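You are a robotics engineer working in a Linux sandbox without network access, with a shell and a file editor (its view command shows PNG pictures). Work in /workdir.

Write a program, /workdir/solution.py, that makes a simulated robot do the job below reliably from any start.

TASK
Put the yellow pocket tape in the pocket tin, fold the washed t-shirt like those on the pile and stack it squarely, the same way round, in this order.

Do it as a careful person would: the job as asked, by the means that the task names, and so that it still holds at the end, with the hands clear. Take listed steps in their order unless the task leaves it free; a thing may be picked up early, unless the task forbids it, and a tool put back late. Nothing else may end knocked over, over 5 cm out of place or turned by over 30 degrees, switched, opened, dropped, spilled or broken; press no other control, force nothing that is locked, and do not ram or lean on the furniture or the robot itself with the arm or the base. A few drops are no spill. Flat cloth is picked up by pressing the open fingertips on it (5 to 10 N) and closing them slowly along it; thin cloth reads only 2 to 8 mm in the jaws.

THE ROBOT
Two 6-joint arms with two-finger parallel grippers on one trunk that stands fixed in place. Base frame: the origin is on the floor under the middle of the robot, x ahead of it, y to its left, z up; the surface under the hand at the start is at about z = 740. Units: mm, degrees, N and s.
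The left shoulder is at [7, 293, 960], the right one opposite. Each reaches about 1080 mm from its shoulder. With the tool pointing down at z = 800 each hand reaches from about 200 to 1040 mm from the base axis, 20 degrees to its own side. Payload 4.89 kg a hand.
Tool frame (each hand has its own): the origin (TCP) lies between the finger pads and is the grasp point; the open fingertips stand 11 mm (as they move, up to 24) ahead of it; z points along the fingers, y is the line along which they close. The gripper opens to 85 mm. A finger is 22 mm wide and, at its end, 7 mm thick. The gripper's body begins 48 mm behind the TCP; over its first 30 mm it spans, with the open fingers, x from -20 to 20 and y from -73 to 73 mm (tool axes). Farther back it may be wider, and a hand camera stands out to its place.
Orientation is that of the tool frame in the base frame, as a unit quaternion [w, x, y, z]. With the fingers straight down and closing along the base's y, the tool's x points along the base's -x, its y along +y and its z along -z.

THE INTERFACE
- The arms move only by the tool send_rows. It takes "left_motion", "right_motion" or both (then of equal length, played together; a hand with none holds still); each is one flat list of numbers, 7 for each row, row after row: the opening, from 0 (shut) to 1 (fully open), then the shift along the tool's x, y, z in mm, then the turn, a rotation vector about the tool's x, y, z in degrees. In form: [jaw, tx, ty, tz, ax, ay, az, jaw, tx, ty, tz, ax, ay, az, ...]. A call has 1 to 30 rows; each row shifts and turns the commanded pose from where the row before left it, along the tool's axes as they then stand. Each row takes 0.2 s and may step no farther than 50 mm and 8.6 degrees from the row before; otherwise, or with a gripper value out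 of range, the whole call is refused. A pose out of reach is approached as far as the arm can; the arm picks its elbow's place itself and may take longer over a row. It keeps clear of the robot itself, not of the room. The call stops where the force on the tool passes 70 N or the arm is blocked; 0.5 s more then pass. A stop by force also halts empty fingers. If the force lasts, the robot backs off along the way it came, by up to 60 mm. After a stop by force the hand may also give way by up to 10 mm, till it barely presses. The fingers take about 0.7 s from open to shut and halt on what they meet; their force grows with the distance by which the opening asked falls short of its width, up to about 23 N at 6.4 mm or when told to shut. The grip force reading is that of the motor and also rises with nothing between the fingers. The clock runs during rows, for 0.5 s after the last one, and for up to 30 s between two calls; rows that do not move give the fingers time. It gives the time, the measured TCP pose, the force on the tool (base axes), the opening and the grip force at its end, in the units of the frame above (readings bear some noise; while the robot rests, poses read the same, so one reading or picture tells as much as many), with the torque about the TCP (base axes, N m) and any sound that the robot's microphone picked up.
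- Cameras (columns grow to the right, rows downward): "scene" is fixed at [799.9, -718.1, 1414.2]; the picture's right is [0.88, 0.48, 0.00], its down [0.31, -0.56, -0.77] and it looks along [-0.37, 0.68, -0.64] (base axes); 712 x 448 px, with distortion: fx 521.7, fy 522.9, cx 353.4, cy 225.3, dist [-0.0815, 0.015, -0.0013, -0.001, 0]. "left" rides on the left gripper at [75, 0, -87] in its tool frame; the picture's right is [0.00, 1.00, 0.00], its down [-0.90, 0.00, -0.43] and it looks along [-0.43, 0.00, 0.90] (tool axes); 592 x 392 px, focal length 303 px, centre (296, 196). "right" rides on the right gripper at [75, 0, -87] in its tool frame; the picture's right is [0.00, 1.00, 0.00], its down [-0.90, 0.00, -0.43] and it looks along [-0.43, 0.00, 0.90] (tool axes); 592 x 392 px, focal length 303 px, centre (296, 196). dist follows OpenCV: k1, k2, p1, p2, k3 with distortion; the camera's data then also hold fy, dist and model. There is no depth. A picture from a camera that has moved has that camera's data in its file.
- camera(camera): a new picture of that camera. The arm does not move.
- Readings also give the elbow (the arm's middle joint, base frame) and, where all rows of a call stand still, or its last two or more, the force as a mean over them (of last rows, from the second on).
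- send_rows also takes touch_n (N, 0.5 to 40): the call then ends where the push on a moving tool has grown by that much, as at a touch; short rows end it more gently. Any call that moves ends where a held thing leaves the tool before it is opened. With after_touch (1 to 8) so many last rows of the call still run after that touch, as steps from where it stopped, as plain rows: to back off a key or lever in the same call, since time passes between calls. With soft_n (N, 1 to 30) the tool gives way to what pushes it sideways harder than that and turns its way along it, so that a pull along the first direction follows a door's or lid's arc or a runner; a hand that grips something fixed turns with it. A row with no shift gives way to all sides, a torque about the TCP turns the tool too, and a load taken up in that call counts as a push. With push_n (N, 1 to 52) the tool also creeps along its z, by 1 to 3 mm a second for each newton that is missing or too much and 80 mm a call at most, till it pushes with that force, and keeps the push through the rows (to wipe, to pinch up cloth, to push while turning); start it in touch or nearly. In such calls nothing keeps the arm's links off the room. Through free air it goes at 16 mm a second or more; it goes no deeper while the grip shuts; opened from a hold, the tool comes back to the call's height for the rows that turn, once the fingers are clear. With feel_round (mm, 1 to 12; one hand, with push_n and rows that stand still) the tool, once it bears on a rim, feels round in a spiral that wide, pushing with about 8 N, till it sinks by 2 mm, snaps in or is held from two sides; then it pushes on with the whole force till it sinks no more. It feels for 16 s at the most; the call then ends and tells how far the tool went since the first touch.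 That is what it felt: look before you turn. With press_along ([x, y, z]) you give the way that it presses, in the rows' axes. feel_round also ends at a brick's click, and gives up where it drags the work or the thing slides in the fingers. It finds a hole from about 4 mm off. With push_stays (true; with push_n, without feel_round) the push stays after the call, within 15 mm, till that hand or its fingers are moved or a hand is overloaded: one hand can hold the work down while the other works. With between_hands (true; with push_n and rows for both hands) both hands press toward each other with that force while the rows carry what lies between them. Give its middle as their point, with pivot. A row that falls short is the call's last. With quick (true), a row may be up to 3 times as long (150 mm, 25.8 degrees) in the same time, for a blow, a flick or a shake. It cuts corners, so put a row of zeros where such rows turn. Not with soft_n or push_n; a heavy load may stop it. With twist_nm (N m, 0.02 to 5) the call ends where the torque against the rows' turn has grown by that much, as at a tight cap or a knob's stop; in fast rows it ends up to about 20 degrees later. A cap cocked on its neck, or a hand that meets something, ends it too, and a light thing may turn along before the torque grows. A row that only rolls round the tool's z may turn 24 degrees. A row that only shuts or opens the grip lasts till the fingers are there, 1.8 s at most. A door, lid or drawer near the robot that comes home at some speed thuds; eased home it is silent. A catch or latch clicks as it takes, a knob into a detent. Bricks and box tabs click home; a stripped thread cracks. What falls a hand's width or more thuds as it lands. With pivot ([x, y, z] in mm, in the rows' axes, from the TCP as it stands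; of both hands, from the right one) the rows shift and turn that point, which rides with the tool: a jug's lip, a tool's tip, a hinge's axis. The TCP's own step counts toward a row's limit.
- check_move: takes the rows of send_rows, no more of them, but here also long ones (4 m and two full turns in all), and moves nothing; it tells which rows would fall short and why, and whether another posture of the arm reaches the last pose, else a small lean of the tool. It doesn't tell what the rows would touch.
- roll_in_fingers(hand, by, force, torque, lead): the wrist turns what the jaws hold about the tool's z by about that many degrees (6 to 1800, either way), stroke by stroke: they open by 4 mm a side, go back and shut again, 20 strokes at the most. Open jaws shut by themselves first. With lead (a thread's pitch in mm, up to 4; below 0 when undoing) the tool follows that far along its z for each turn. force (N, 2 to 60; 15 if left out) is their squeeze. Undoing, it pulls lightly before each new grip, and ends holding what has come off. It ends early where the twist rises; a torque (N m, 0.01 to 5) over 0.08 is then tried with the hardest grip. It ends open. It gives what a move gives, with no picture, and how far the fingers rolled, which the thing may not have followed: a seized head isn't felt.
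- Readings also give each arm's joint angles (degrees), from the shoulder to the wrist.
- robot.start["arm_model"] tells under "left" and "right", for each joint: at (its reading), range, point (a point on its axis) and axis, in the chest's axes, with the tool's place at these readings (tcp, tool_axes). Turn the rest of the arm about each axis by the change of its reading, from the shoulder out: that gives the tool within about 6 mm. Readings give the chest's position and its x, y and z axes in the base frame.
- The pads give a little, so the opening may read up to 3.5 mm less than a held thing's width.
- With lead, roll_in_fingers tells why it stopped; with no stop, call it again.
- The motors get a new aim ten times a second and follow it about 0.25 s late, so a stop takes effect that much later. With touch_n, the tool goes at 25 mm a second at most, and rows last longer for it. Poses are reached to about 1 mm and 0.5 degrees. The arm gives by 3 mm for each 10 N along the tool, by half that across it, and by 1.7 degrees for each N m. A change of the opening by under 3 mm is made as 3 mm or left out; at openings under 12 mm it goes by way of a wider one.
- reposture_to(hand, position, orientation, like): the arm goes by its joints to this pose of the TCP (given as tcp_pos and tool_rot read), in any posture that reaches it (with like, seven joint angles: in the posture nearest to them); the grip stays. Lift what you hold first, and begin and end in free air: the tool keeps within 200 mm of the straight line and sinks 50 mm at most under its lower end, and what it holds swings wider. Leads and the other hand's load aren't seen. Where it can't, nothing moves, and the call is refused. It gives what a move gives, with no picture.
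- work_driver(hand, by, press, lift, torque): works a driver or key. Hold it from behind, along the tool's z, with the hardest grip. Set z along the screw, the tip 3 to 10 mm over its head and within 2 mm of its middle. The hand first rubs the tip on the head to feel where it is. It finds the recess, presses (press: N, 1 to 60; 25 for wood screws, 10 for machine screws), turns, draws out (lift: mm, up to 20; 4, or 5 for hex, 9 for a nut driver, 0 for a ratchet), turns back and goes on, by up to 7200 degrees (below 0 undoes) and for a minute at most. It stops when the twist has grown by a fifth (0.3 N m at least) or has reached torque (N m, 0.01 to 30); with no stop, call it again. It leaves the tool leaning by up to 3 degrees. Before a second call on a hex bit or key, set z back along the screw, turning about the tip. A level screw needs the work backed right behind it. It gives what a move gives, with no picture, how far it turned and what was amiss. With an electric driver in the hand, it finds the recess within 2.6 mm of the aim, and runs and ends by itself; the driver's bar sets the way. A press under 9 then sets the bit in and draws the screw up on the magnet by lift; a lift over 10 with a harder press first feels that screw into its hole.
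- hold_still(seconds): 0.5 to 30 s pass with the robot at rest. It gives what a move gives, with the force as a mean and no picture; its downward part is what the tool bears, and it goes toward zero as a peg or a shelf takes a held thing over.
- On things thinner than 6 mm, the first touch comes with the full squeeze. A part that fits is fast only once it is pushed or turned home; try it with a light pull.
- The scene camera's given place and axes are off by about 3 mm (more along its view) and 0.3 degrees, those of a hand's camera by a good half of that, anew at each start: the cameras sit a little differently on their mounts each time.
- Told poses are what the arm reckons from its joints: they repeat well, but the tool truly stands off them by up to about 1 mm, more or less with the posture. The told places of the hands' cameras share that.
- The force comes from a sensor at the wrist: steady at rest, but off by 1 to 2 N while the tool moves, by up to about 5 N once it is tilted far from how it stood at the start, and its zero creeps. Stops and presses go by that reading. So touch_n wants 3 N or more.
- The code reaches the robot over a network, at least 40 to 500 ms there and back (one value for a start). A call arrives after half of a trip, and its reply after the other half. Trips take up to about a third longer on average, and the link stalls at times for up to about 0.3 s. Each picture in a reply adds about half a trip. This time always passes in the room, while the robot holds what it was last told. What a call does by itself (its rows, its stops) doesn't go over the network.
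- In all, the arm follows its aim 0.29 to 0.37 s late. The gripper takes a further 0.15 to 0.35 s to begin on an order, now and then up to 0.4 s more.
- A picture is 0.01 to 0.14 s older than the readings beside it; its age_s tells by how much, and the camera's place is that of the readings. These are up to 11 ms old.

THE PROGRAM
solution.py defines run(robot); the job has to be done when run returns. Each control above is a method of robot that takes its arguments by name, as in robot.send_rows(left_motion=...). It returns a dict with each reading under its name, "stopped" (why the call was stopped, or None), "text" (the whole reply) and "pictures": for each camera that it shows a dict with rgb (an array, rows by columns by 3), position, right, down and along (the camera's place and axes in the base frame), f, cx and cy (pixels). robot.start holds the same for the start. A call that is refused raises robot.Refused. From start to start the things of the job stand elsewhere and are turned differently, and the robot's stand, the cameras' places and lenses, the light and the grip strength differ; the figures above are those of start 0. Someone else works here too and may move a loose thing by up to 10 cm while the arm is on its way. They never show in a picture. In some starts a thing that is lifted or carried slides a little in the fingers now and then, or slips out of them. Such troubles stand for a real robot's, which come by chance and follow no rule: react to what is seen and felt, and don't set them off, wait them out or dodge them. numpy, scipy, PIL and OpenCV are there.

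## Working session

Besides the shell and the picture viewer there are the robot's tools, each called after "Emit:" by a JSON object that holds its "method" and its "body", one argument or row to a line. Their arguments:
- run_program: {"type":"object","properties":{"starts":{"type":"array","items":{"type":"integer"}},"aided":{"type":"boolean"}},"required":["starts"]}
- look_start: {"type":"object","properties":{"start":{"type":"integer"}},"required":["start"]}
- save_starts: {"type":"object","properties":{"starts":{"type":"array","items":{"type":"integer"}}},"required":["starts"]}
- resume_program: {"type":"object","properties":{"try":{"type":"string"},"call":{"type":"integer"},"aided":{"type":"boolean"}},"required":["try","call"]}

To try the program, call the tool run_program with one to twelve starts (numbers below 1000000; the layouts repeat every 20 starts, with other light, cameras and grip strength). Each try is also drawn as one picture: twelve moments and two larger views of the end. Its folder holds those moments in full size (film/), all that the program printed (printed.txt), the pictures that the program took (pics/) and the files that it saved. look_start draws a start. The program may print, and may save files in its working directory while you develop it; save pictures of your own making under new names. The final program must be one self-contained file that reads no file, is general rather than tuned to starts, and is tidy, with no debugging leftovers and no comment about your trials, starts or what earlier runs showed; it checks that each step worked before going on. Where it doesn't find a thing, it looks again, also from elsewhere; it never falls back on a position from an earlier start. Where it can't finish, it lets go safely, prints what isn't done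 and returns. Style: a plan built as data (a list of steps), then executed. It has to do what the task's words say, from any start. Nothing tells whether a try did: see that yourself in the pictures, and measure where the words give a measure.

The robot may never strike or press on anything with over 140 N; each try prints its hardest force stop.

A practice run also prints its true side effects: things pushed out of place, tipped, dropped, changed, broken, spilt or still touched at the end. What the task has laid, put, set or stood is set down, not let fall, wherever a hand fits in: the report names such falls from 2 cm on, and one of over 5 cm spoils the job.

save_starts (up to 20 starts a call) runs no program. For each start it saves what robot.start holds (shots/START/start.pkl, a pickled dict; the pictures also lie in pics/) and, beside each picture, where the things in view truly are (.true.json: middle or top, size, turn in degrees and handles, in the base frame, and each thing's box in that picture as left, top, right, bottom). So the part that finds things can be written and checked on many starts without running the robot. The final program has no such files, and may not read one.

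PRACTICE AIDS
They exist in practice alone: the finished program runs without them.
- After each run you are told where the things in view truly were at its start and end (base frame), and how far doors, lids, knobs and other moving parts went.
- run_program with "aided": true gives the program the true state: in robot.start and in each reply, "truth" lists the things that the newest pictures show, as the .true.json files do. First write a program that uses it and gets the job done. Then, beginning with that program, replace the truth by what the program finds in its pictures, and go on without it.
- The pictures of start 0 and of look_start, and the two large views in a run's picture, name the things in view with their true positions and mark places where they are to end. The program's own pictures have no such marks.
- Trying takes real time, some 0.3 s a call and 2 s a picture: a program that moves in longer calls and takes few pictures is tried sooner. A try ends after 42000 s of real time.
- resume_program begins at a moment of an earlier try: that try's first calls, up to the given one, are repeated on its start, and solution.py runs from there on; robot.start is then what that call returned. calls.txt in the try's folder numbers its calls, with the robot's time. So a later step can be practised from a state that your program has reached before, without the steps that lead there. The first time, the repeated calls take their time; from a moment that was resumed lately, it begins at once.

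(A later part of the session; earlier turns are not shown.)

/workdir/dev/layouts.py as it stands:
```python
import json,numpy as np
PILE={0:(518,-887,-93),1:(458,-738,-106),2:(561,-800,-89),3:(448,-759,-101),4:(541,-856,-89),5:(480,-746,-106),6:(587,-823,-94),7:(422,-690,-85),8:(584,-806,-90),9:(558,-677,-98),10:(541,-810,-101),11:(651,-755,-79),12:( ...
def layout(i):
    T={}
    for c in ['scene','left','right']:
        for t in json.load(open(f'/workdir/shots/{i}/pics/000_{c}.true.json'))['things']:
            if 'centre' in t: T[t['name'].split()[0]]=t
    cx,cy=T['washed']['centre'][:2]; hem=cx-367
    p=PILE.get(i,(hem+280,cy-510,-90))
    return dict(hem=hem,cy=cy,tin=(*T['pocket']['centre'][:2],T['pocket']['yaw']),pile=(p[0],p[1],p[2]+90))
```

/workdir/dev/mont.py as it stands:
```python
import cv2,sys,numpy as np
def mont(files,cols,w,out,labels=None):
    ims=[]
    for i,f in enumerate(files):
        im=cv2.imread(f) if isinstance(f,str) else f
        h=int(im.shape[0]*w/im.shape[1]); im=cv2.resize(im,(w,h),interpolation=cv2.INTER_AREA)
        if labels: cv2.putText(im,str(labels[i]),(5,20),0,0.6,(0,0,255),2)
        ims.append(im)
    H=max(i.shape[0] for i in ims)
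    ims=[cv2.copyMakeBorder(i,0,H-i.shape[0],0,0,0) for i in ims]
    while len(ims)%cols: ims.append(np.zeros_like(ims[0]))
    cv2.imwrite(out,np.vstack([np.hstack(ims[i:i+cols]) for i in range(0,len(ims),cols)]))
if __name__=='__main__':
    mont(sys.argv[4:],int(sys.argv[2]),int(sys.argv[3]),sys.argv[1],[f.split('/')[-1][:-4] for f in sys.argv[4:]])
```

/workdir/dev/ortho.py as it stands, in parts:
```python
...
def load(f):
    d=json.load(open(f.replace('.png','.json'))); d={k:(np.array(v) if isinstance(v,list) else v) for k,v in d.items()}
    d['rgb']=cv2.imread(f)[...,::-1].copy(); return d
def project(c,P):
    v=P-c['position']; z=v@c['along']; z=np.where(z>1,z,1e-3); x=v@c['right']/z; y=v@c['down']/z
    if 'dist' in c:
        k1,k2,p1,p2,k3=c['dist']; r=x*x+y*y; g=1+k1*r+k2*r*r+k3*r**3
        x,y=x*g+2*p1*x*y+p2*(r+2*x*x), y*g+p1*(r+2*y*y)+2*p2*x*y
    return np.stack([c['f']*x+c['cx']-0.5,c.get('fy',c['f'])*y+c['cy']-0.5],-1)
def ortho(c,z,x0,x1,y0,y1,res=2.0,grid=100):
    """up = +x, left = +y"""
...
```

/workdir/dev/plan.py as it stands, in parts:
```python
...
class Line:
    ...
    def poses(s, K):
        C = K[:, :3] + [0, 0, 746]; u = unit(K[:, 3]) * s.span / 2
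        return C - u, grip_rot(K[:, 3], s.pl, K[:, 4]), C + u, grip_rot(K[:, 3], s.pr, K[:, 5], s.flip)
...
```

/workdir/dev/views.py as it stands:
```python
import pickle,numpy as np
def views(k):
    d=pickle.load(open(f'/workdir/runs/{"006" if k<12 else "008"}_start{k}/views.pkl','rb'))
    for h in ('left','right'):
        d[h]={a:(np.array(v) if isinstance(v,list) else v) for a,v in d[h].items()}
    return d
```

View /workdir/dev/m_left.png

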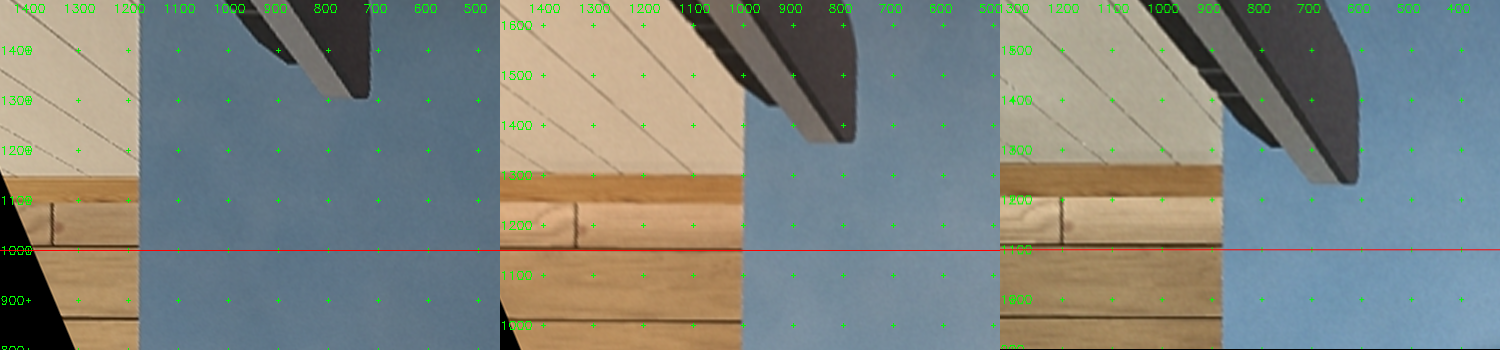

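View /workdir/dev/a.png

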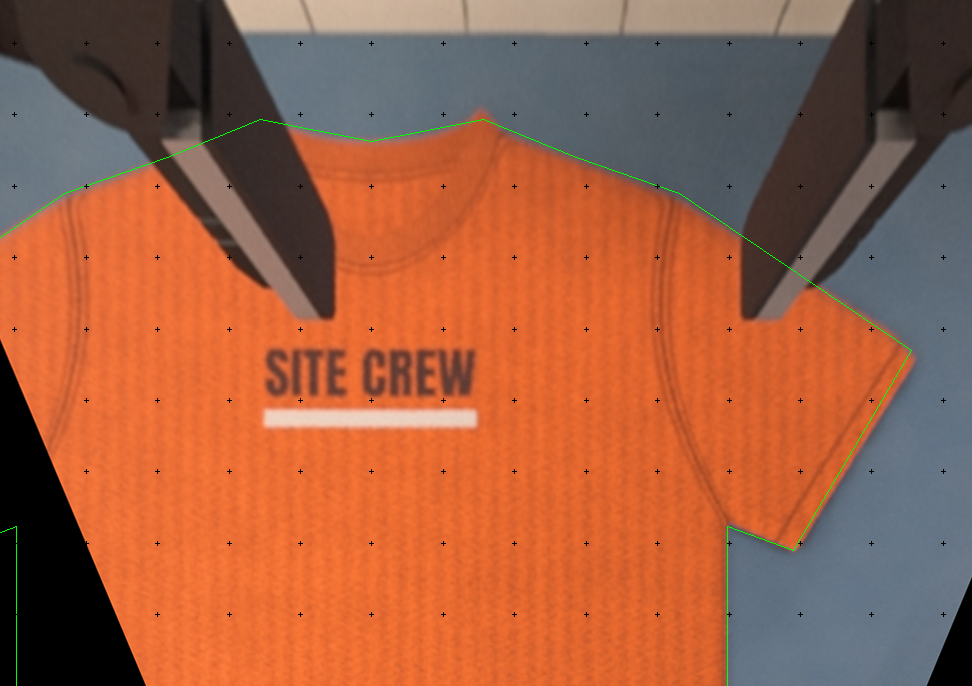

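```bash
mkdir -p /workdir/dev/src; cd /workdir/dev/src; cat > a_head.py <<'EOF'
"""Put the pocket tape in the tin, then fold the t-shirt and stack it on the pile.

The shirt lies face up, so every fold goes under: both hands pinch the fold line,
lift until the cloth hangs and lay it down again.  One hold makes both side folds,
a second one the cross fold, straight onto the pile.  That takes both hands, so a
pile beyond the left hand's reach is slid nearer first and slid back afterwards.

Units are mm and degrees in the base frame.  A thing's pose is (x, y, heading); a
hand's pose is (x, y, z of the shut fingertips, yaw, lean toward x, lean toward y).
"""
import itertools
from collections import namedtuple

import cv2
import numpy as np
from scipy.optimize import least_squares
from scipy.spatial.transform import Rotation

LEFT, RIGHT = 0, 1
NAMES = ('left', 'right')
TABLE = 740.0                       # height of the work top
CRUISE = TABLE + 140                # fingertips clear everything on it
TIP = 24.0                          # shut fingertips ahead of the TCP
UP = np.array([0.0, 0.0, 1.0])


class Trouble(Exception):
    """A step did not work out."""


# ---------------------------------------------------------------- plane geometry

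def unit(angle):
    angle = np.radians(angle)
    return np.stack([np.cos(angle), np.sin(angle)], -1)


def wrap(angle, period=360):
    return (angle + period / 2) % period - period / 2


def placed(pose, points):
    """Points (along, to the left) of a thing's own frame, in the base frame."""
    pose, points = np.asarray(pose, float)[..., None, :], np.asarray(points, float)
    return (pose[..., :2] + points[..., :1] * unit(pose[..., 2])
            + points[..., 1:2] * unit(pose[..., 2] + 90))


def shifted(pose, along, left):
    return np.r_[placed(pose, [(along, left)])[0], pose[2]]


def relative(pose, point):
    offset = np.asarray(point)[:2] - pose[:2]
    return np.array([offset @ unit(pose[2]), offset @ unit(pose[2] + 90)])


def mirrored(half):
    """A clockwise outline from its left half."""
    return np.array(half + [(s, -t) for s, t in half[::-1] if t], float)


def rectangle(back, front, right, left):
    return np.array([(back, left), (front, left), (front, right), (back, right)], float)


def separation(first, second):
    """Room between clockwise convex quadrilaterals; negative where they overlap."""
    first, second = np.broadcast_arrays(first, second)
    rooms = []
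    for own, other in ((first, second), (second, first)):
        edges = np.roll(own, -1, -2) - own
        normals = edges[..., ::-1] * [-1, 1] / np.linalg.norm(edges, axis=-1, keepdims=True)
        depth = other @ normals.swapaxes(-1, -2) - (own * normals).sum(-1)[..., None, :]
        rooms.append(depth.min(-2).max(-1))
    return np.maximum(*rooms)


def between(keys, at):
    """Rows of keys, interpolated at fractional row numbers."""
    keys = np.asarray(keys, float)
    index = np.minimum(np.asarray(at).astype(int), len(keys) - 2)
    part = (at - index).reshape((-1,) + (1,) * (keys.ndim - 1))
    return keys[index] * (1 - part) + keys[index + 1] * part


def finer(keys, parts):
    return between(keys, np.linspace(0, len(keys) - 1, parts * (len(keys) - 1) + 1))


EOF
cat > b_vision.py <<'EOF'
# ---------------------------------------------------------------- seeing

Thing = namedtuple('Thing', 'name colour outline height headings slack')
AHEAD = range(-45, 46, 3)
TAPE = Thing('tape', 'yellow', rectangle(-26, 26, -26, 26), 22, range(-40, 50, 10), 5)
TIN = Thing('tin', 'metal', rectangle(-65, 65, -50, 50), 28, range(-90, 90, 6), 5)
SHIRT = Thing('shirt', 'cloth', mirrored([(0, 249), (412, 249), (395, 296), (530, 381), (645, 215),
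                                          (670, 143), (700, 78), (681, 0)]), 2, AHEAD, 6)
STRIP = Thing('side-folded shirt', 'cloth', mirrored([(0, 140), (668, 140), (700, 78), (681, 0)]),
              10, range(-135, 16, 3), 28)
LAYER = 20                          # thickness of a folded shirt
PILE = Thing('pile', 'cloth', mirrored([(-180, 137), (144, 141), (160, 84), (177, 71), (163, 0)]),
             3 * LAYER - 8, AHEAD, 12)

CELL = 5.0                          # the map of the work top
MAP_ORIGIN = np.array([100.0, -1350.0])
MAP = MAP_ORIGIN + CELL * np.stack(np.mgrid[:240, :440], -1)


def filled(mask):
    out = np.zeros(mask.shape, np.uint8)
    for contour in cv2.findContours(np.uint8(mask), cv2.RETR_EXTERNAL, cv2.CHAIN_APPROX_SIMPLE)[0]:
        cv2.fillConvexPoly(out, cv2.convexHull(contour), 1)
    return out > 0


def opened(mask, size):
    return cv2.morphologyEx(np.uint8(mask), cv2.MORPH_OPEN, np.ones((size, size), np.uint8)) > 0


class View:
    """A hand camera's picture as maps per colour: 1 it is, -1 it is not, 0 hidden."""

    def __init__(self, picture):
        self.eye = np.array(picture['position'], float)
        self.axes = np.array([picture[k] for k in ('right', 'down', 'along')], float)
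        self.focal = picture['f']
        self.centre = np.array([picture['cx'], picture['cy']]) - 0.5
        rgb = cv2.GaussianBlur(np.float32(picture['rgb']) / 255, (0, 0), 0.7)
        hue, saturation, value = cv2.split(cv2.cvtColor(rgb, cv2.COLOR_RGB2HSV))
        cloth = (hue < 33) & (saturation > 0.5) & (value > 0.27)
        top = (hue > 180) & (hue < 240) & (saturation > 0.12) & (value > 0.17)
        yellow = opened((hue > 35) & (hue < 70) & (saturation > 0.4) & (value > 0.3), 2)
        labels = cv2.connectedComponents(np.uint8(opened(~cloth & ~top, 5)))[1]
        border = np.r_[labels[0], labels[-1], labels[:, 0], labels[:, -1]]
        hidden = np.isin(labels, border[border > 0])
        yellow, metal = filled(yellow), filled((labels > 0) & ~hidden)
        self.maps = {'cloth': np.float32(cloth) - top,
                     'top': np.float32(top),
                     'yellow': np.float32(yellow) - (~yellow & ~hidden),
                     'metal': np.float32(metal) - (~metal & ~hidden)}

    def sample(self, colour, points, z):
        z = np.broadcast_to(z, points.shape[:-1])[..., None]
        ray = (np.concatenate([points, z], -1) - self.eye) @ self.axes.T
        pixels = np.float32(self.centre + self.focal * ray[..., :2] / np.maximum(ray[..., 2:], 1))
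        return cv2.remap(self.maps[colour], pixels[..., 0], pixels[..., 1], cv2.INTER_LINEAR)


def mosaic(views, colour, z):
    layers = np.array([view.sample(colour, MAP, z) for view in views])
    return np.float32(layers.sum(0) / np.maximum(np.abs(layers).sum(0), 1))


def rim_points(outline):
    """Points spaced along an outline, clear of its corners, and their outward normals."""
    spacing = np.ptp(outline[:, 1]) / 14
    points, normals = [], []
    for start, end in zip(outline, np.roll(outline, -1, 0)):
        length = np.linalg.norm(end - start)
        way = (end - start) / length
        for along in np.linspace(8, length - 8, max(2, int(length / spacing))):
            points.append(start + along * way)
            normals.append((-way[1], way[0]))
    return np.array(points), np.array(normals)


def edge_offsets(views, thing, pose, reach):
    """How far outside each rim point the pictures show the edge: nan hidden, inf missing."""
    points, normals = rim_points(thing.outline)
    points, normals = placed(pose, points), placed((0, 0, pose[2]), normals)
    steps = np.arange(-reach - 8, reach + 8.5)
    lines = points[:, None] + steps[:, None] * normals[:, None]
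    total, weight, missing = np.zeros((3, len(points)))
    for view in views:
        facing = ((view.eye[:2] - points) * normals).sum(1) > 0
        z = TABLE + np.where(facing, min(8, thing.height / 4), thing.height)
        values = view.sample(thing.colour, lines, z[:, None])
        inner = values.cumsum(1)
        near_best = inner > inner.max(1, keepdims=True) - 0.5
        edge = (near_best * (steps + 0.5)).sum(1) / near_best.sum(1)
        depth = edge[:, None] - steps
        inside, outside = ((values * band).sum(1) / np.maximum(band.sum(1), 1)
                           for band in (np.abs(depth - 6) < 3, np.abs(depth + 6) < 3))
        clear = (inside > 0.5) & (outside < -0.5)
        trust = clear * np.where(facing & (thing.height > 15), 0.1, 1)
        total, weight = total + trust * edge, weight + trust
        missing += np.abs(values.mean(1)) > 0.85
    return np.where(weight > 0, total / np.maximum(weight, 1e-9), np.where(missing, np.inf, np.nan))


def refine(views, thing, pose):
    """Fit the outline to the edges near it; None if they don't bear it out."""
    points, normals = rim_points(thing.outline)
    size = np.abs(points).max()
    turn = (points[:, 0] * normals[:, 1] - points[:, 1] * normals[:, 0]) / size
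    effect = np.c_[normals, turn]
    for reach in (14, 10, 6, 6):
        offsets = edge_offsets(views, thing, pose, thing.slack + reach)
        seen = np.isfinite(offsets)
        if seen.mean() < 0.35 or np.linalg.svd(effect[seen], compute_uv=False)[-1] < 0.5:
            return None
        change = least_squares(lambda c: effect[seen] @ c - offsets[seen], np.zeros(3),
                               loss='soft_l1', f_scale=thing.slack / 2).x
        pose = shifted(pose, *change[:2]) + [0, 0, np.degrees(change[2] / size)]
    return pose if (np.abs(offsets[~np.isnan(offsets)]) < thing.slack).mean() > 0.75 else None


def locate(views, thing):
    """Search the map for the thing's outline and fit it; None if it isn't in these views."""
    plan = mosaic(views, thing.colour, TABLE + thing.height * 0.7)
    half = int(np.linalg.norm(thing.outline, axis=1).max() / CELL) + 6
    band = np.ones((7, 7), np.uint8)
    best = (-np.inf, None)
    for heading in thing.headings:
        shape = np.zeros((2 * half + 1,) * 2, np.uint8)
        corners = half + placed((0, 0, heading), thing.outline)[:, ::-1] / CELL
        cv2.fillPoly(shape, [np.int32(np.round(corners))], 1)
        stamp = 2 * np.float32(shape) - cv2.erode(shape, band) - cv2.dilate(shape, band)
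        score = cv2.filter2D(plan, -1, stamp, borderType=cv2.BORDER_CONSTANT) / np.abs(stamp).sum()
        if score.max() > best[0]:
            best = score.max(), np.r_[MAP[np.unravel_index(score.argmax(), score.shape)], heading]
    return refine(views, thing, best[1])


def table_depth(views):
    """The nearest and farthest x at which the work top shows."""
    shown = opened(mosaic(views, 'top', TABLE) > 0.5, 5) | (mosaic(views, 'cloth', TABLE) > 0.9)
    labels = cv2.connectedComponents(np.uint8(opened(shown, 5)))[1]
    table = labels == np.bincount(labels[labels > 0], minlength=1).argmax()
    rows = MAP[table.sum(1) * CELL > 250, 0, 0]
    return (rows.min(), rows.max()) if len(rows) else None


EOF
cat > c_arm.py <<'EOF'
# ---------------------------------------------------------------- the arms

SHOULDERS = np.array([(60, 420, 960), (60, -420, 960)], float)
UPPER_ARM, FOREARM, WRIST_ASIDE, WRIST_BACK, HAND = 425, 392, 134, 100, 242
LINK_RADII = np.array([60, 60, 50, 55, 38, 40, 40, 42, 22, 18, 24.0])
FINGERS_DOWN = Rotation.from_quat([0, 1, 0, 0])
CAMERA = np.array([75, 0, -87 - TIP])         # from the fingertips, tool axes
PARKED = np.array([(450, 330, 1000, 0, 0, 0), (450, -680, 1000, 0, 0, 0)], float)


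def leaning(lean):
    return Rotation.from_rotvec(np.stack([lean[..., 1], -lean[..., 0], 0 * lean[..., 0]], -1), degrees=True)


def tool_frame(pose):
    """TCP and orientation of hand poses."""
    turn = leaning(pose[..., 4:]) * Rotation.from_rotvec(pose[..., 3:4] * UP, degrees=True) * FINGERS_DOWN
    return pose[..., :3] - turn.apply(TIP * UP), turn


def hand_pose(tcp, turn, near_yaw):
    along = turn.apply(UP)
    aside = np.linalg.norm(along[:2])
    lean = along[:2] * np.degrees(np.arctan2(aside, -along[2])) / max(aside, 1e-9)
    ahead = (leaning(lean).inv() * turn).apply([-1, 0, 0])
    yaw = near_yaw + wrap(np.degrees(np.arctan2(ahead[1], ahead[0])) - near_yaw)
    return np.r_[tcp + TIP * along, yaw, lean]


def bearing(hand, point):
    offset = point[..., :2] - SHOULDERS[hand, :2]
    return np.degrees(np.arctan2(offset[..., 1], offset[..., 0]))


def posture(hand, poses):
    """The links as segments, the reach to spare and the last joint's angle for hand poses."""
    tcp, turn = tool_frame(poses)
    mirror = np.array([1, 1 if hand == RIGHT else -1, 1])
    tcp = (tcp - SHOULDERS[hand]) * mirror
    x, y, z = (turn.apply(axis) * mirror for axis in np.eye(3))
    wrist = tcp - HAND * z
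    radius = np.hypot(wrist[:, 0], wrist[:, 1])
    swing = np.degrees(np.arctan2(wrist[:, 1], wrist[:, 0]) - np.arcsin(np.minimum(1, WRIST_ASIDE / radius)))
    out = np.c_[unit(swing), 0 * swing]
    side = np.cross(UP, out)
    last = np.cross(z, side)
    last /= np.linalg.norm(last, axis=1, keepdims=True)
    end = wrist - WRIST_BACK * last
    span = np.hypot((end * out).sum(1), end[:, 2])
    bend = np.clip((UPPER_ARM ** 2 + span ** 2 - FOREARM ** 2) / (2 * UPPER_ARM * span), -1, 1)
    rise = (np.arctan2(end[:, 2], (end * out).sum(1)) + np.arccos(bend))[:, None]
    elbow = UPPER_ARM * (np.cos(rise) * out + np.sin(rise) * UP)
    links = [(0 * out - 100 * UP, 0 * out + 20 * UP), (38 * side, 158 * side),
             (138 * side, elbow + 138 * side), (elbow + 27 * side, elbow + 147 * side),
             (elbow + 7 * side, end - 127 * side), (end - 147 * side, end - 7 * side),
             (end - 10 * last, wrist + 10 * last), (wrist - 20 * z, tcp - 90 * z),
             (tcp - 60 * z - 45 * y, tcp - 60 * z + 45 * y), (tcp - 60 * z, tcp + 10 * z),
             (tcp - 100 * z - 50 * x, tcp - 95 * z + 78 * x)]
    twist = np.degrees(np.arctan2((np.cross(x, last) * z).sum(1), -(last * x).sum(1)))
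    upright = swing - mirror[1] * poses[:, 3]
    spare = np.min([UPPER_ARM + FOREARM - span, span - 150, radius - 170], 0)
    return ((np.array(links) * mirror + SHOULDERS[hand]).transpose(2, 0, 1, 3), spare,
            upright + wrap(twist - upright))


def link_gap(first, second):
    points = first[:, :, None, 0] + np.linspace(0, 1, 9)[:, None] * np.diff(first, axis=2)
    way = np.diff(second, axis=2)[:, None, None, :, 0]
    offset = points[:, :, :, None] - second[:, None, None, :, 0]
    part = np.clip((offset * way).sum(-1) / (way * way).sum(-1), 0, 1)
    distance = np.linalg.norm(offset - part[..., None] * way, axis=-1).min(2)
    return (distance - LINK_RADII[:, None] - LINK_RADII).min((1, 2))


def margins(path, far_edge):
    """Room (mm) at poses of both hands: between the arms, in reach, at the wrist's end, to the wall."""
    arms = [posture(hand, path[:, hand]) for hand in (LEFT, RIGHT)]
    rooms = [link_gap(arms[LEFT][0], arms[RIGHT][0])]
    for links, spare, twist in arms:
        rooms += [spare, 3 * (172 - np.abs(twist)),
                  far_edge + 75 - (links[..., 0] + LINK_RADII[:, None]).max((1, 2))]
    return np.stack(rooms, 1)


def view_pose(hand, target, height, yaw):
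    """A reachable pose that shows the target clear of the fingers, from as near above as can be."""
    inward = -unit(bearing(hand, target))
    yaw = bearing(hand, target) + wrap(yaw - bearing(hand, target))
    for back in range(0, 700, 20):
        lean = -inward * np.degrees(np.arctan2(back, height)) - 14 * unit(yaw)
        pose = np.r_[target[:2] + back * inward, TABLE + height, yaw, lean]
        pose[:3] -= tool_frame(pose)[1].apply(CAMERA)
        if posture(hand, pose[None])[1][0] > 20:
            return pose
    raise Trouble('there is no place to look from')


EOF
cat > ../test_vis.py <<'EOF'
import sys,pickle,time
exec(''.join(open(f'/workdir/dev/src/{f}.py').read() for f in ('a_head','b_vision','c_arm')))
from views import views
from layouts import layout
for k in range(20):
    d=views(k); L=layout(k); s=pickle.load(open(f'/workdir/shots/{k}/start.pkl','rb'))
    V=[View(d['left']),View(d['right'])]; V2=V+[View(s['pictures'][h]) for h in NAMES]
    t=[t for t in d['truth'] if 'tape' in t['name']][0]
    T=dict(tape=(*t['centre'][:2],t['yaw']),tin=L['tin'],shirt=(L['hem'],L['cy'],0),pile=L['pile'])
    out=[]; t0=time.time()
    for th,per in ((TAPE,90),(TIN,180),(SHIRT,360),(PILE,360)):
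        p=locate(V2 if th is SHIRT else V,th)
        out.append('%s %s'%(th.name,None if p is None else '%5.1f %5.1f %5.1f'%(*(p-T[th.name])[:2],wrap((p-T[th.name])[2],per))))
    print(k,' | '.join(out),np.array(table_depth(V2))-L['hem'],'%.1f'%(time.time()-t0))
EOF
cd ..; python3 test_vis.py
```

```text
0 tape   0.9   3.6   0.2 | tin  -0.2   0.8  -0.3 | shirt  -1.6  -0.6   0.1 | pile  -1.2  -3.2   0.1 [-38. 757.] 0.8
1 tape   2.0   5.4  -0.0 | tin  -1.7   2.2   0.3 | shirt  -1.5   0.7  -0.0 | pile  -1.1  -0.9   0.2 [-38. 757.] 0.8
2 tape   2.0   0.3   1.7 | tin  -0.8  -2.2   0.6 | shirt  -0.6  -1.6  -0.1 | pile  -1.7  -3.8   0.1 [-38. 757.] 0.9
3 tape   1.7   3.2  -1.4 | tin  -0.9   1.7   0.1 | shirt  -1.3   1.0   0.0 | pile   0.2   0.5   0.2 [-33. 752.] 0.8
4 tape   0.0   2.4  -0.5 | tin  -1.8   1.3   0.5 | shirt  -1.4  -1.6   0.1 | pile   0.9  -1.1   0.1 [-38. 752.] 0.8
5 tape   1.7   2.2  -0.6 | tin   0.6   1.2   0.9 | shirt  -0.4   1.1   0.1 | pile   0.7   1.9   0.6 [-33. 757.] 1.1
6 tape   1.2   0.6  -1.3 | tin  -0.0  -1.0  -0.5 | shirt  -2.6  -0.3  -0.1 | pile  -2.9  -1.4  -0.7 [-38. 757.] 1.2
7 tape   0.2  -2.2  -0.9 | tin  -1.5  -2.3   0.6 | shirt  -0.2  -3.7   0.3 | pile   3.6  -2.3   0.2 [-38. 757.] 1.2
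8 tape   1.4   1.4  -1.3 | tin  -1.9  -1.3  -0.2 | shirt   1.3  -3.6   0.2 | pile   2.4  -6.2   0.4 [-33. 727.] 0.8
9 tape   1.9   1.8   0.0 | tin  -0.8  -2.4  -1.2 | shirt   1.0   2.2  -0.1 | pile  -2.4   0.8   0.1 [-38. 762.] 0.8
10 tape  -1.4   2.9   0.3 | tin  -3.7   0.8   0.5 | shirt  -4.5  -2.6   0.1 | pile  -3.6  -3.4   0.2 [-38. 747.] 0.9
11 tape  -3.3  -0.7  -1.4 | tin  -5.0  -3.7  -0.4 | shirt  -3.9  -1.5   0.4 | pile  -0.4   0.9   0.8 [-43. 747.] 0.9
12 tape  -2.3   0.9  -0.5 | tin  -3.5  -1.2  -0.5 | shirt   2.1  -2.5   0.2 | pile   2.8  -2.5  -0.0 [-38. 762.] 0.8
13 tape   2.2   3.3  -0.1 | tin  -0.8   0.5  -0.6 | shirt  -3.2   1.5  -0.1 | pile  -0.1   0.1   0.3 [-38. 747.] 0.8
14 tape   3.0   4.0  -0.6 | tin  -0.3   1.2  -0.3 | shirt   0.6   1.6  -0.0 | pile   0.9  -0.5   0.2 [-38. 757.] 1.0
15 tape  -1.9   1.9  -1.2 | tin  -3.5  -0.6   0.2 | shirt  -3.4  -0.7  -0.0 | pile  -0.1  -2.5   0.7 [-38. 752.] 1.0
16 tape   3.5   6.2   0.6 | tin   0.3   2.7   0.5 | shirt  -1.1   3.1  -0.2 | pile  -0.3  -1.0   0.5 [-33. 752.] 0.9
17 tape   0.1   1.9  -2.6 | tin  -1.7  -0.1  -0.9 | shirt  -0.3   0.3   0.2 | pile   1.1   1.8   0.4 [-38. 752.] 0.9
18 tape   0.1   1.7  -0.2 | tin  -1.0  -0.5  -0.6 | shirt  -2.2  -0.6   0.1 | pile  -2.0  -1.4  -0.0 [-38. 752.] 0.9
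19 tape   3.1   1.6  -2.0 | tin  -0.0  -1.1   0.5 | shirt  -1.0   3.0   0.0 | pile  -0.2   4.0   0.0 [-38. 757.] 0.8
```

```bash
cd /workdir/dev; python3 - <<'EOF'
from ortho import *
from mont import mont
from views import views
ims=[]
for z in (797,):
  for k in (0,3,7):
    c=load(f'../shots/{k}/pics/000_scene.png')
    im,px=ortho(c,z,-150,400,-700,700,2.5); ims.append(im)
  for k,h in ((0,'right'),(0,'left'),(7,'left')):
    im,px=ortho(views(k)[h],z,-150,400,-700,700,2.5); ims.append(im)
mont(ims,2,800,'a.png')
EOF
```

```text
(no output)
```

View /workdir/dev/a.png

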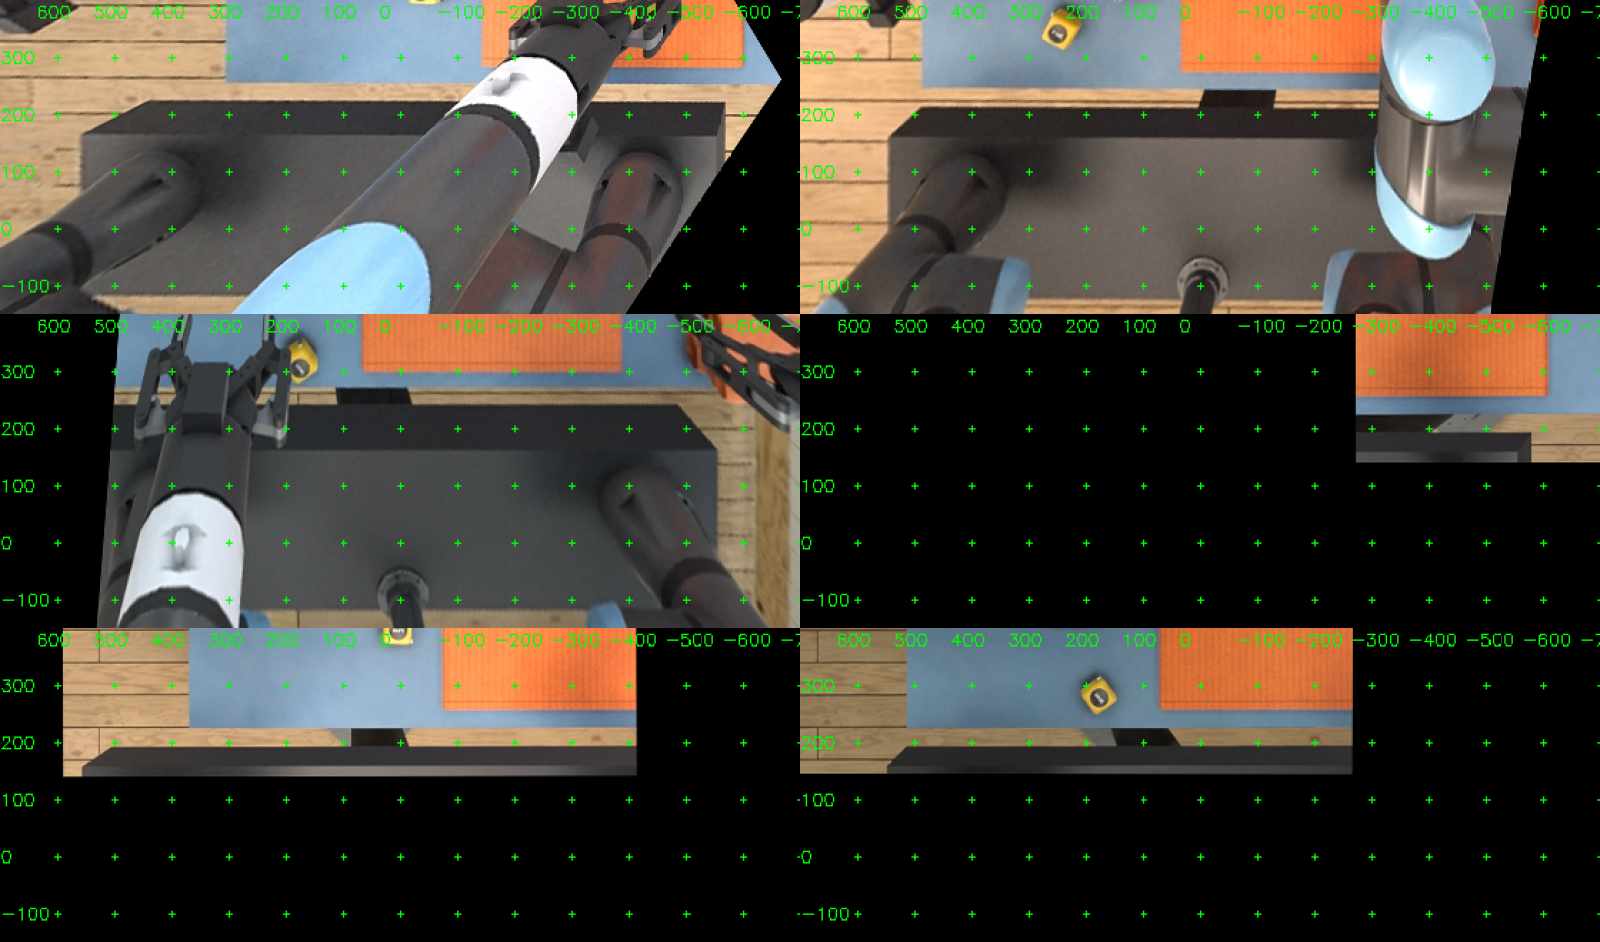

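```bash
cd /workdir/dev/src; cat > d_plan.py <<'EOF'
# ---------------------------------------------------------------- planning the folds

# A fold is a list of stations for the line between the two pinches, first in the frame
# of what is picked up and then in that of where it is laid: along, to the left, height,
# turn of the line (from the left hand to the right one) and the fingers' roll across it.
Fold = namedtuple('Fold', 'span lift lay')
SIDE_FOLDS = Fold(605, [(332, 150, 2, 0, 0), (340, -50, 530, -45, 0)],
                  [(332, 55, 530, -2.2, 0), (332, -197, 272, -2.2, 0), (332, -137, 265, -2.2, 0),
                   (332, 118, 16, 0, 0), (332, 143, 10, 0, 0)])
CROSS_FOLD = Fold(220, [(320, 0, 5, -90, 0), (320, 0, 400, -90, 0)],
                  [(185, 0, 395, -90, 20), (-155, 0, 40, -90, 20), (-178, 0, 25, -90, 20)])
PILE_HALF = np.array([186.0, 143.0])
SLAB_FRONT = 160                    # of the robot's own mounting slab


def stations(source, target, fold, floor):
    def rows(pose, table, base):
        table = np.array(table, float)
        out = np.broadcast_to(table, np.shape(pose)[:-1] + table.shape).copy()
        out[..., :2] = placed(pose, table)
        out[..., 2] += base
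        out[..., 3] += np.asarray(pose)[..., 2:]
        return out
    return rows(source, fold.lift, TABLE), rows(target, fold.lay, floor)


def fingertips(rows, span):
    half = np.concatenate([unit(rows[..., 3]) * span / 2, 0 * rows[..., :1]], -1)
    return np.stack([rows[..., :3] - half, rows[..., :3] + half], -2)


def lean_limit(z):
    return np.clip(28 + (z - TABLE) / 11, 28, 60)


def rough_reach(rows, span):
    """Reach to spare over a set of stations, with both hands leaning out as far as they may."""
    tips = fingertips(rows, span) - SHOULDERS
    z = rows[..., 2:3]
    rise = np.radians(np.where(z < TABLE + 8, 15, lean_limit(z) - 4)) - np.arctan2(HAND + TIP, WRIST_BACK)
    hand = np.hypot(HAND + TIP, WRIST_BACK)
    out = np.sqrt((UPPER_ARM + FOREARM) ** 2 - (tips[..., 2] - hand * np.sin(rise)) ** 2) + hand * np.cos(rise)
    return (np.hypot(out, WRIST_ASIDE) - np.linalg.norm(tips[..., :2], axis=-1)).min((-1, -2))


def plan_fold(source, target, fold, floor, far_edge):
    """Both hands' poses along a fold, four to a leg, and the least room on the way."""
    rows = np.vstack(stations(source, target, fold, floor))
    dense = finer(rows, 4)
    tips = fingertips(dense, fold.span)
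    along, across = unit(dense[:, 3:4]), unit(dense[:, 3:4] + 90)
    firm = np.where(rows[:, 2] < floor + 60, 0.3, 0.04)[:, None, None]

    def path(leans, flips):
        leans = leans.reshape(-1, 2, 2).copy()
        leans[0, :, 1] = 0                  # both fingertips must meet the cloth together
        leans = finer(leans, 4)
        yaw = dense[:, 3:4] + flips
        return np.concatenate([tips, yaw[..., None], leans[..., :1] * along + leans[..., 1:] * across], -1)

    def cost(leans, flips):
        poses = path(leans, flips)[::2]
        leans = leans.reshape(-1, 2, 2)
        wanted = np.stack(np.broadcast_arrays(leans[0, :, 0], rows[:, 4:]), -1)
        steep = np.linalg.norm(poses[..., 4:], axis=-1) - lean_limit(poses[..., 2])
        return np.r_[np.maximum(0, 25 - margins(poses, far_edge)).ravel(), 2 * np.maximum(0, steep).ravel(),
                     (firm * (leans - wanted)).ravel(), 0.3 * leans[0, :, 0], 0.05 * np.diff(leans, axis=0).ravel()]

    choices = []
    for hand in (LEFT, RIGHT):
        twists = {flip: np.abs(dense[:, 3] + flip - bearing(hand, tips[:, hand])).max() for flip in (0, 180, -180)}
        choices.append([flip for flip in twists if twists[flip] <= max(150, min(twists.values()))])
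    fits = [(least_squares(cost, np.zeros(4 * len(rows)), args=(flips,), x_scale=10, ftol=0.01, max_nfev=30), flips)
            for flips in itertools.product(*choices)]
    fit, flips = min(fits, key=lambda item: item[0].cost)
    poses = path(fit.x, flips)
    return poses, margins(poses, far_edge).min()


def footprint(back, front, right, left):
    """The pile's outline, grown on each side."""
    length, width = PILE_HALF
    return rectangle(-length - back, length + front, -width - right, width + left)


def plan_layout(shirt, tin, pile, floor, depth):
    """Where to lay the side-folded shirt, and how far to slide the pile back and to the left."""
    near, far = depth
    tin = placed(tin, TIN.outline)
    grid = np.stack(np.meshgrid(np.arange(near + 130, far - 130, 12), np.arange(-500, 500, 20),
                                np.arange(-110, -14, 5)), -1).reshape(-1, 3)
    strips = np.c_[placed(grid, [(-340, 0)])[:, 0], grid[:, 2]]
    areas = placed(strips, rectangle(-5, 700, -145, 145))
    rooms = np.min([separation(areas, tin), areas[..., 0].min(1) - near + 15, far + 15 - areas[..., 0].max(1),
                    rough_reach(stations(shirt, strips, SIDE_FOLDS, TABLE)[1], SIDE_FOLDS.span),
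                    rough_reach(stations(strips, pile, CROSS_FOLD, floor)[0], CROSS_FOLD.span)], 0)
    strips, areas, rooms = strips[rooms > 5], areas[rooms > 5], rooms[rooms > 5]
    options = []
    for back, left in itertools.product([0, *range(40, 300, 20)], [0, *range(40, 700, 20)]):
        corner, spot = shifted(pile, -back, 0), shifted(pile, -back, left)
        swept = placed(corner, footprint(0, 15, 0, left))
        room = min(45, rough_reach(stations(shirt, spot, CROSS_FOLD, floor)[1], CROSS_FOLD.span),
                   swept[:, 0].min() - max(near - 70, SLAB_FRONT) if back or left else 45,
                   placed(corner, [(-PILE_HALF[0], 0)])[0, 0] - SLAB_FRONT - 40 if back else 45,
                   separation(swept, tin) - 40)
        if room > 5 and len(strips):
            clear = np.minimum(separation(areas, swept), separation(areas, placed(pile, footprint(back, 60, 0, 0))))
            score = (np.minimum(room, np.minimum(rooms, clear)) + 0.02 * np.minimum(rooms, 100)
                     - 0.015 * left - 0.03 * back - 8 * (back > 0))
            options += [(score[i], strips[i], back, left) for i in np.argsort(-score)[:40] if clear[i] > 12]
    tried, best = [], (3, None)
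    for _, strip, back, left in sorted(options, key=lambda option: -option[0]):
        mark = np.r_[placed(strip, [(0, 0), (680, 0)]).ravel(), back, left]
        if any(np.abs(mark - other).max() < 50 for other in tried):
            continue
        tried.append(mark)
        sides, room = plan_fold(shirt, strip, SIDE_FOLDS, TABLE, far)
        if room > best[0]:
            room = min(room, plan_fold(strip, shifted(pile, -back, left), CROSS_FOLD, floor, far)[1])
        if room > best[0]:
            best = room, (sides, strip, back, left)
        if best[0] > 18 or len(tried) == 10:
            break
    if best[1] is None:
        raise Trouble('there is no room within reach of both hands to fold the shirt')
    return best[1]


EOF
cat > ../test_plan.py <<'EOF'
import sys,pickle,time
exec(''.join(open(f'/workdir/dev/src/{f}.py').read() for f in ('a_head','b_vision','c_arm','d_plan')))
from layouts import layout
np.set_printoptions(linewidth=200,suppress=True)
_pf=plan_fold; N=[0]
def plan_fold(*a):
    N[0]+=1; return _pf(*a)
for k in map(int,sys.argv[1:]):
    L=layout(k); t0=time.time(); N[0]=0
    shirt=np.array([L['hem'],L['cy'],0.]); pile=np.array(L['pile'],float); far=L['hem']+752
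    try: sides,strip,back,left=plan_layout(shirt,np.array(L['tin'],float),pile,800,(L['hem']-38,far))
    except Trouble as e: print(k,e,N); continue
    t=time.time()-t0; n=N[0]
    cross,m=plan_fold(strip,shifted(pile,-back,left),CROSS_FOLD,800,far)
    print(k,'strip',np.round(placed(strip,[(340,0)])[0]),strip[2],'back',back,'left',left,'spot',np.round(shifted(pile,-back,left)),'t %.0f n %d'%(t,n))
    for P in (sides,cross):
        print('    m',np.round(margins(P,far).min(0)),'yaw',np.round(P[0,:,3]),'lean',[tuple(int(v) for v in r) for r in np.round(np.linalg.norm(P[::4,:,4:],axis=-1))],flush=True)
EOF
cd ..; (OMP_NUM_THREADS=1 python3 test_plan.py 0 1 2 3 4 5 6 7 8 9 > o0.txt 2>&1 &  OMP_NUM_THREADS=1 python3 test_plan.py 10 11 12 13 14 15 16 17 18 19 > o1.txt 2>&1; wait); cat o0.txt o1.txt
```

```text
0 strip [834. 260.] -90.0 back 0 left 440 spot [ 541. -448.   -3.] t 7 n 12
    m [  8.  25. 160.  27.  24. 169.  53.] yaw [0. 0.] lean [(16, 1), (5, 16), (30, 39), (9, 9), (7, 5), (16, 16), (17, 22)]
    m [ 25.  25.  73.  45.  24.  25. 291.] yaw [0. 0.] lean [(1, 22), (31, 41), (58, 29), (21, 30), (16, 29)]
1 strip [798. 240.] -90.0 back 0 left 440 spot [ 579. -315.  -16.] t 2 n 2
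    m [ 75.  25. 155.  57.  25. 174.  73.] yaw [0. 0.] lean [(0, 1), (9, 16), (24, 31), (11, 16), (4, 9), (0, 7), (0, 12)]
    m [ 56.  25. 149.  83.  25. 228. 283.] yaw [0. 0.] lean [(0, 8), (24, 29), (51, 12), (21, 16), (20, 11)]
2 strip [836. 200.] -90.0 back 0 left 380 spot [ 554. -420.    1.] t 3 n 4
    m [ 36.  25. 172.  76.  25. 182.  96.] yaw [0. 0.] lean [(1, 5), (11, 21), (29, 35), (13, 17), (5, 11), (1, 12), (5, 17)]
    m [ 25.  25.  59.  99.  25.  59. 318.] yaw [0. 0.] lean [(2, 7), (31, 29), (53, 16), (21, 21), (18, 21)]
3 strip [774. 200.] -90.0 back 0 left 380 spot [ 521. -386.  -11.] t 2 n 2
    m [ 75.  25. 164.  81.  22. 181.  85.] yaw [0. 0.] lean [(0, 1), (7, 13), (19, 25), (9, 12), (3, 5), (0, 1), (0, 4)]
    m [ 47.  25. 104. 106.  25. 124. 329.] yaw [0. 0.] lean [(0, 7), (24, 21), (49, 13), (21, 13), (20, 11)]
4 strip [ 682. -140.] -15.0 back 0 left 380 spot [ 534. -476.    1.] t 4 n 2
    m [ 22. 134. 350. 672.  25. 434. 150.] yaw [0. 0.] lean [(26, 21), (26, 31), (26, 49), (26, 34), (24, 27), (26, 24), (26, 28)]
    m [ 25.  25. 269. 407.  25.  53. 395.] yaw [-105.   75.] lean [(3, 2), (21, 6), (57, 13), (16, 19), (11, 16)]
5 strip [798. 260.] -90.0 back 0 left 480 spot [ 612. -285.  -16.] t 3 n 2
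    m [ 75.  25. 150.  57.  25. 166.  76.] yaw [0. 0.] lean [(0, 1), (9, 17), (24, 33), (11, 16), (4, 9), (0, 8), (0, 14)]
    m [ 61.  25. 161.  83.  24. 239. 252.] yaw [0. 0.] lean [(0, 13), (23, 32), (52, 15), (21, 23), (20, 18)]
6 strip [836. 220.] -90.0 back 0 left 500 spot [ 622. -324.   -4.] t 2 n 2
    m [ 36.  25. 166.  77.  25. 176.  98.] yaw [0. 0.] lean [(1, 5), (11, 21), (29, 37), (13, 18), (5, 12), (1, 14), (6, 19)]
    m [ 61.  25. 105.  97.  25. 152. 262.] yaw [0. 0.] lean [(1, 12), (31, 33), (52, 20), (21, 23), (20, 23)]
7 strip [762.  20.] -95.0 back 0 left 140 spot [ 410. -551.    5.] t 10 n 20
    m [ 77.  26. 204.  67.  23. 212. 119.] yaw [0. 0.] lean [(0, 0), (5, 12), (22, 12), (5, 3), (1, 1), (0, 0), (0, 0)]
    m [ 22.  12.  12.  93. 100.  41. 340.] yaw [-185.   -5.] lean [(2, 2), (31, 24), (59, 0), (36, 14), (36, 29)]
8 strip [850. 160.] -95.0 back 0 left 420 spot [ 584. -386.    0.] t 2 n 2
    m [ 22.  25. 154. 103.  25. 167. 154.] yaw [0. 0.] lean [(27, 17), (17, 30), (37, 32), (14, 10), (15, 9), (28, 16), (29, 19)]
    m [ 25.  19.  66. 147.  25.  93. 340.] yaw [-5. -5.] lean [(8, 8), (36, 28), (54, 16), (22, 21), (21, 21)]
9 strip [802. 220.] -95.0 back 0 left 360 spot [ 608. -321.   -8.] t 2 n 2
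    m [ 52.  25. 148. 132.  22. 151. 179.] yaw [0. 0.] lean [(1, 29), (4, 31), (28, 27), (4, 4), (1, 6), (1, 24), (4, 24)]
    m [ 45.  22. 120. 178.  25. 183. 335.] yaw [-5. -5.] lean [(0, 8), (27, 29), (51, 15), (21, 21), (20, 18)]
10 strip [812. 260.] -90.0 back 0 left 540 spot [ 644. -280.  -11.] t 2 n 2
    m [ 36.  25. 152.  95.  22. 165. 120.] yaw [0. 0.] lean [(1, 5), (10, 20), (27, 35), (12, 17), (5, 11), (1, 12), (2, 17)]
    m [ 60.  21. 147. 119.  24. 211. 254.] yaw [0. 0.] lean [(0, 17), (25, 34), (54, 14), (21, 25), (20, 26)]
11 strip [ 720. -160.] -35.0 back 80 left 240 spot [ 527. -535.   11.] t 7 n 12
    m [ 24.  83. 392. 620.  12. 397. 160.] yaw [0. 0.] lean [(9, 34), (10, 41), (10, 50), (10, 40), (10, 35), (10, 30), (10, 29)]
    m [ 24.  25. 206. 368.  85. 126. 432.] yaw [-125. -125.] lean [(10, 0), (18, 2), (58, 9), (15, 20), (15, 21)]
12 strip [812. 140.] -95.0 back 0 left 400 spot [ 460. -407.    3.] t 14 n 18
    m [ 24.  25. 165.  73.  25. 163. 126.] yaw [0. 0.] lean [(6, 11), (11, 21), (29, 26), (13, 14), (5, 12), (5, 11), (7, 11)]
    m [ 22.  18.  58. 119.  24. 116. 339.] yaw [-5. -5.] lean [(1, 1), (27, 18), (34, 0), (6, 13), (25, 15)]
13 strip [826. 240.] -90.0 back 0 left 300 spot [ 527. -308.   -3.] t 9 n 20
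    m [ 52.  25. 159. 135.  22. 149. 171.] yaw [0. 0.] lean [(1, 29), (11, 27), (28, 44), (13, 29), (5, 26), (1, 27), (4, 29)]
    m [ 58.  18.  82. 156.  25. 111. 400.] yaw [0. 0.] lean [(0, 14), (23, 34), (33, 22), (20, 20), (20, 19)]
14 strip [ 694. -120.] -35.0 back 0 left 280 spot [ 496. -508.    4.] t 3 n 2
    m [ 25.  44. 377. 581.  25. 389. 135.] yaw [0. 0.] lean [(1, 17), (1, 28), (1, 43), (1, 28), (1, 22), (1, 20), (1, 24)]
    m [ 25.  25. 199. 355.  41.  34. 427.] yaw [-125.   55.] lean [(1, 3), (14, 5), (53, 12), (3, 13), (7, 11)]
15 strip [644. -60.] -40.0 back 0 left 140 spot [ 479. -510.    6.] t 11 n 18
    m [ 76. 108. 391. 555.  25. 362. 122.] yaw [0. 0.] lean [(0, 16), (0, 22), (0, 34), (0, 23), (0, 17), (0, 15), (0, 17)]
    m [ 23.  25. 180. 330.  42.  33. 388.] yaw [-130.   50.] lean [(1, 5), (7, 4), (49, 9), (5, 10), (11, 12)]
16 strip [838. 180.] -95.0 back 0 left 320 spot [ 566. -380.   -6.] t 2 n 2
    m [ 33.  25. 162. 107.  24. 164. 167.] yaw [0. 0.] lean [(2, 22), (7, 31), (33, 30), (7, 6), (2, 7), (6, 19), (11, 21)]
    m [ 34.  24.  91. 150.  25. 123. 370.] yaw [-5. -5.] lean [(4, 6), (33, 28), (54, 14), (21, 19), (20, 15)]
17 there is no room within reach of both hands to fold the shirt [10]
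18 strip [826. 180.] -85.0 back 0 left 400 spot [ 603. -375.    1.] t 4 n 4
    m [ 35.  25. 195. 157.  24. 207. 145.] yaw [0. 0.] lean [(0, 22), (4, 31), (23, 36), (4, 7), (1, 7), (0, 24), (0, 28)]
    m [ 31.  25.  74. 157.  25. 119. 321.] yaw [5. 5.] lean [(0, 1), (31, 23), (52, 12), (21, 20), (20, 20)]
19 strip [812.  40.] -85.0 back 0 left 360 spot [ 477. -491.   21.] t 12 n 20
    m [ 36.  25. 237. 121.  23. 244.  82.] yaw [0. 0.] lean [(0, 5), (8, 20), (21, 28), (9, 14), (4, 8), (0, 6), (0, 10)]
    m [ 22.   9.  32. 108.  28.  28. 320.] yaw [-175.    5.] lean [(7, 5), (29, 25), (44, 2), (10, 7), (17, 13)]
```

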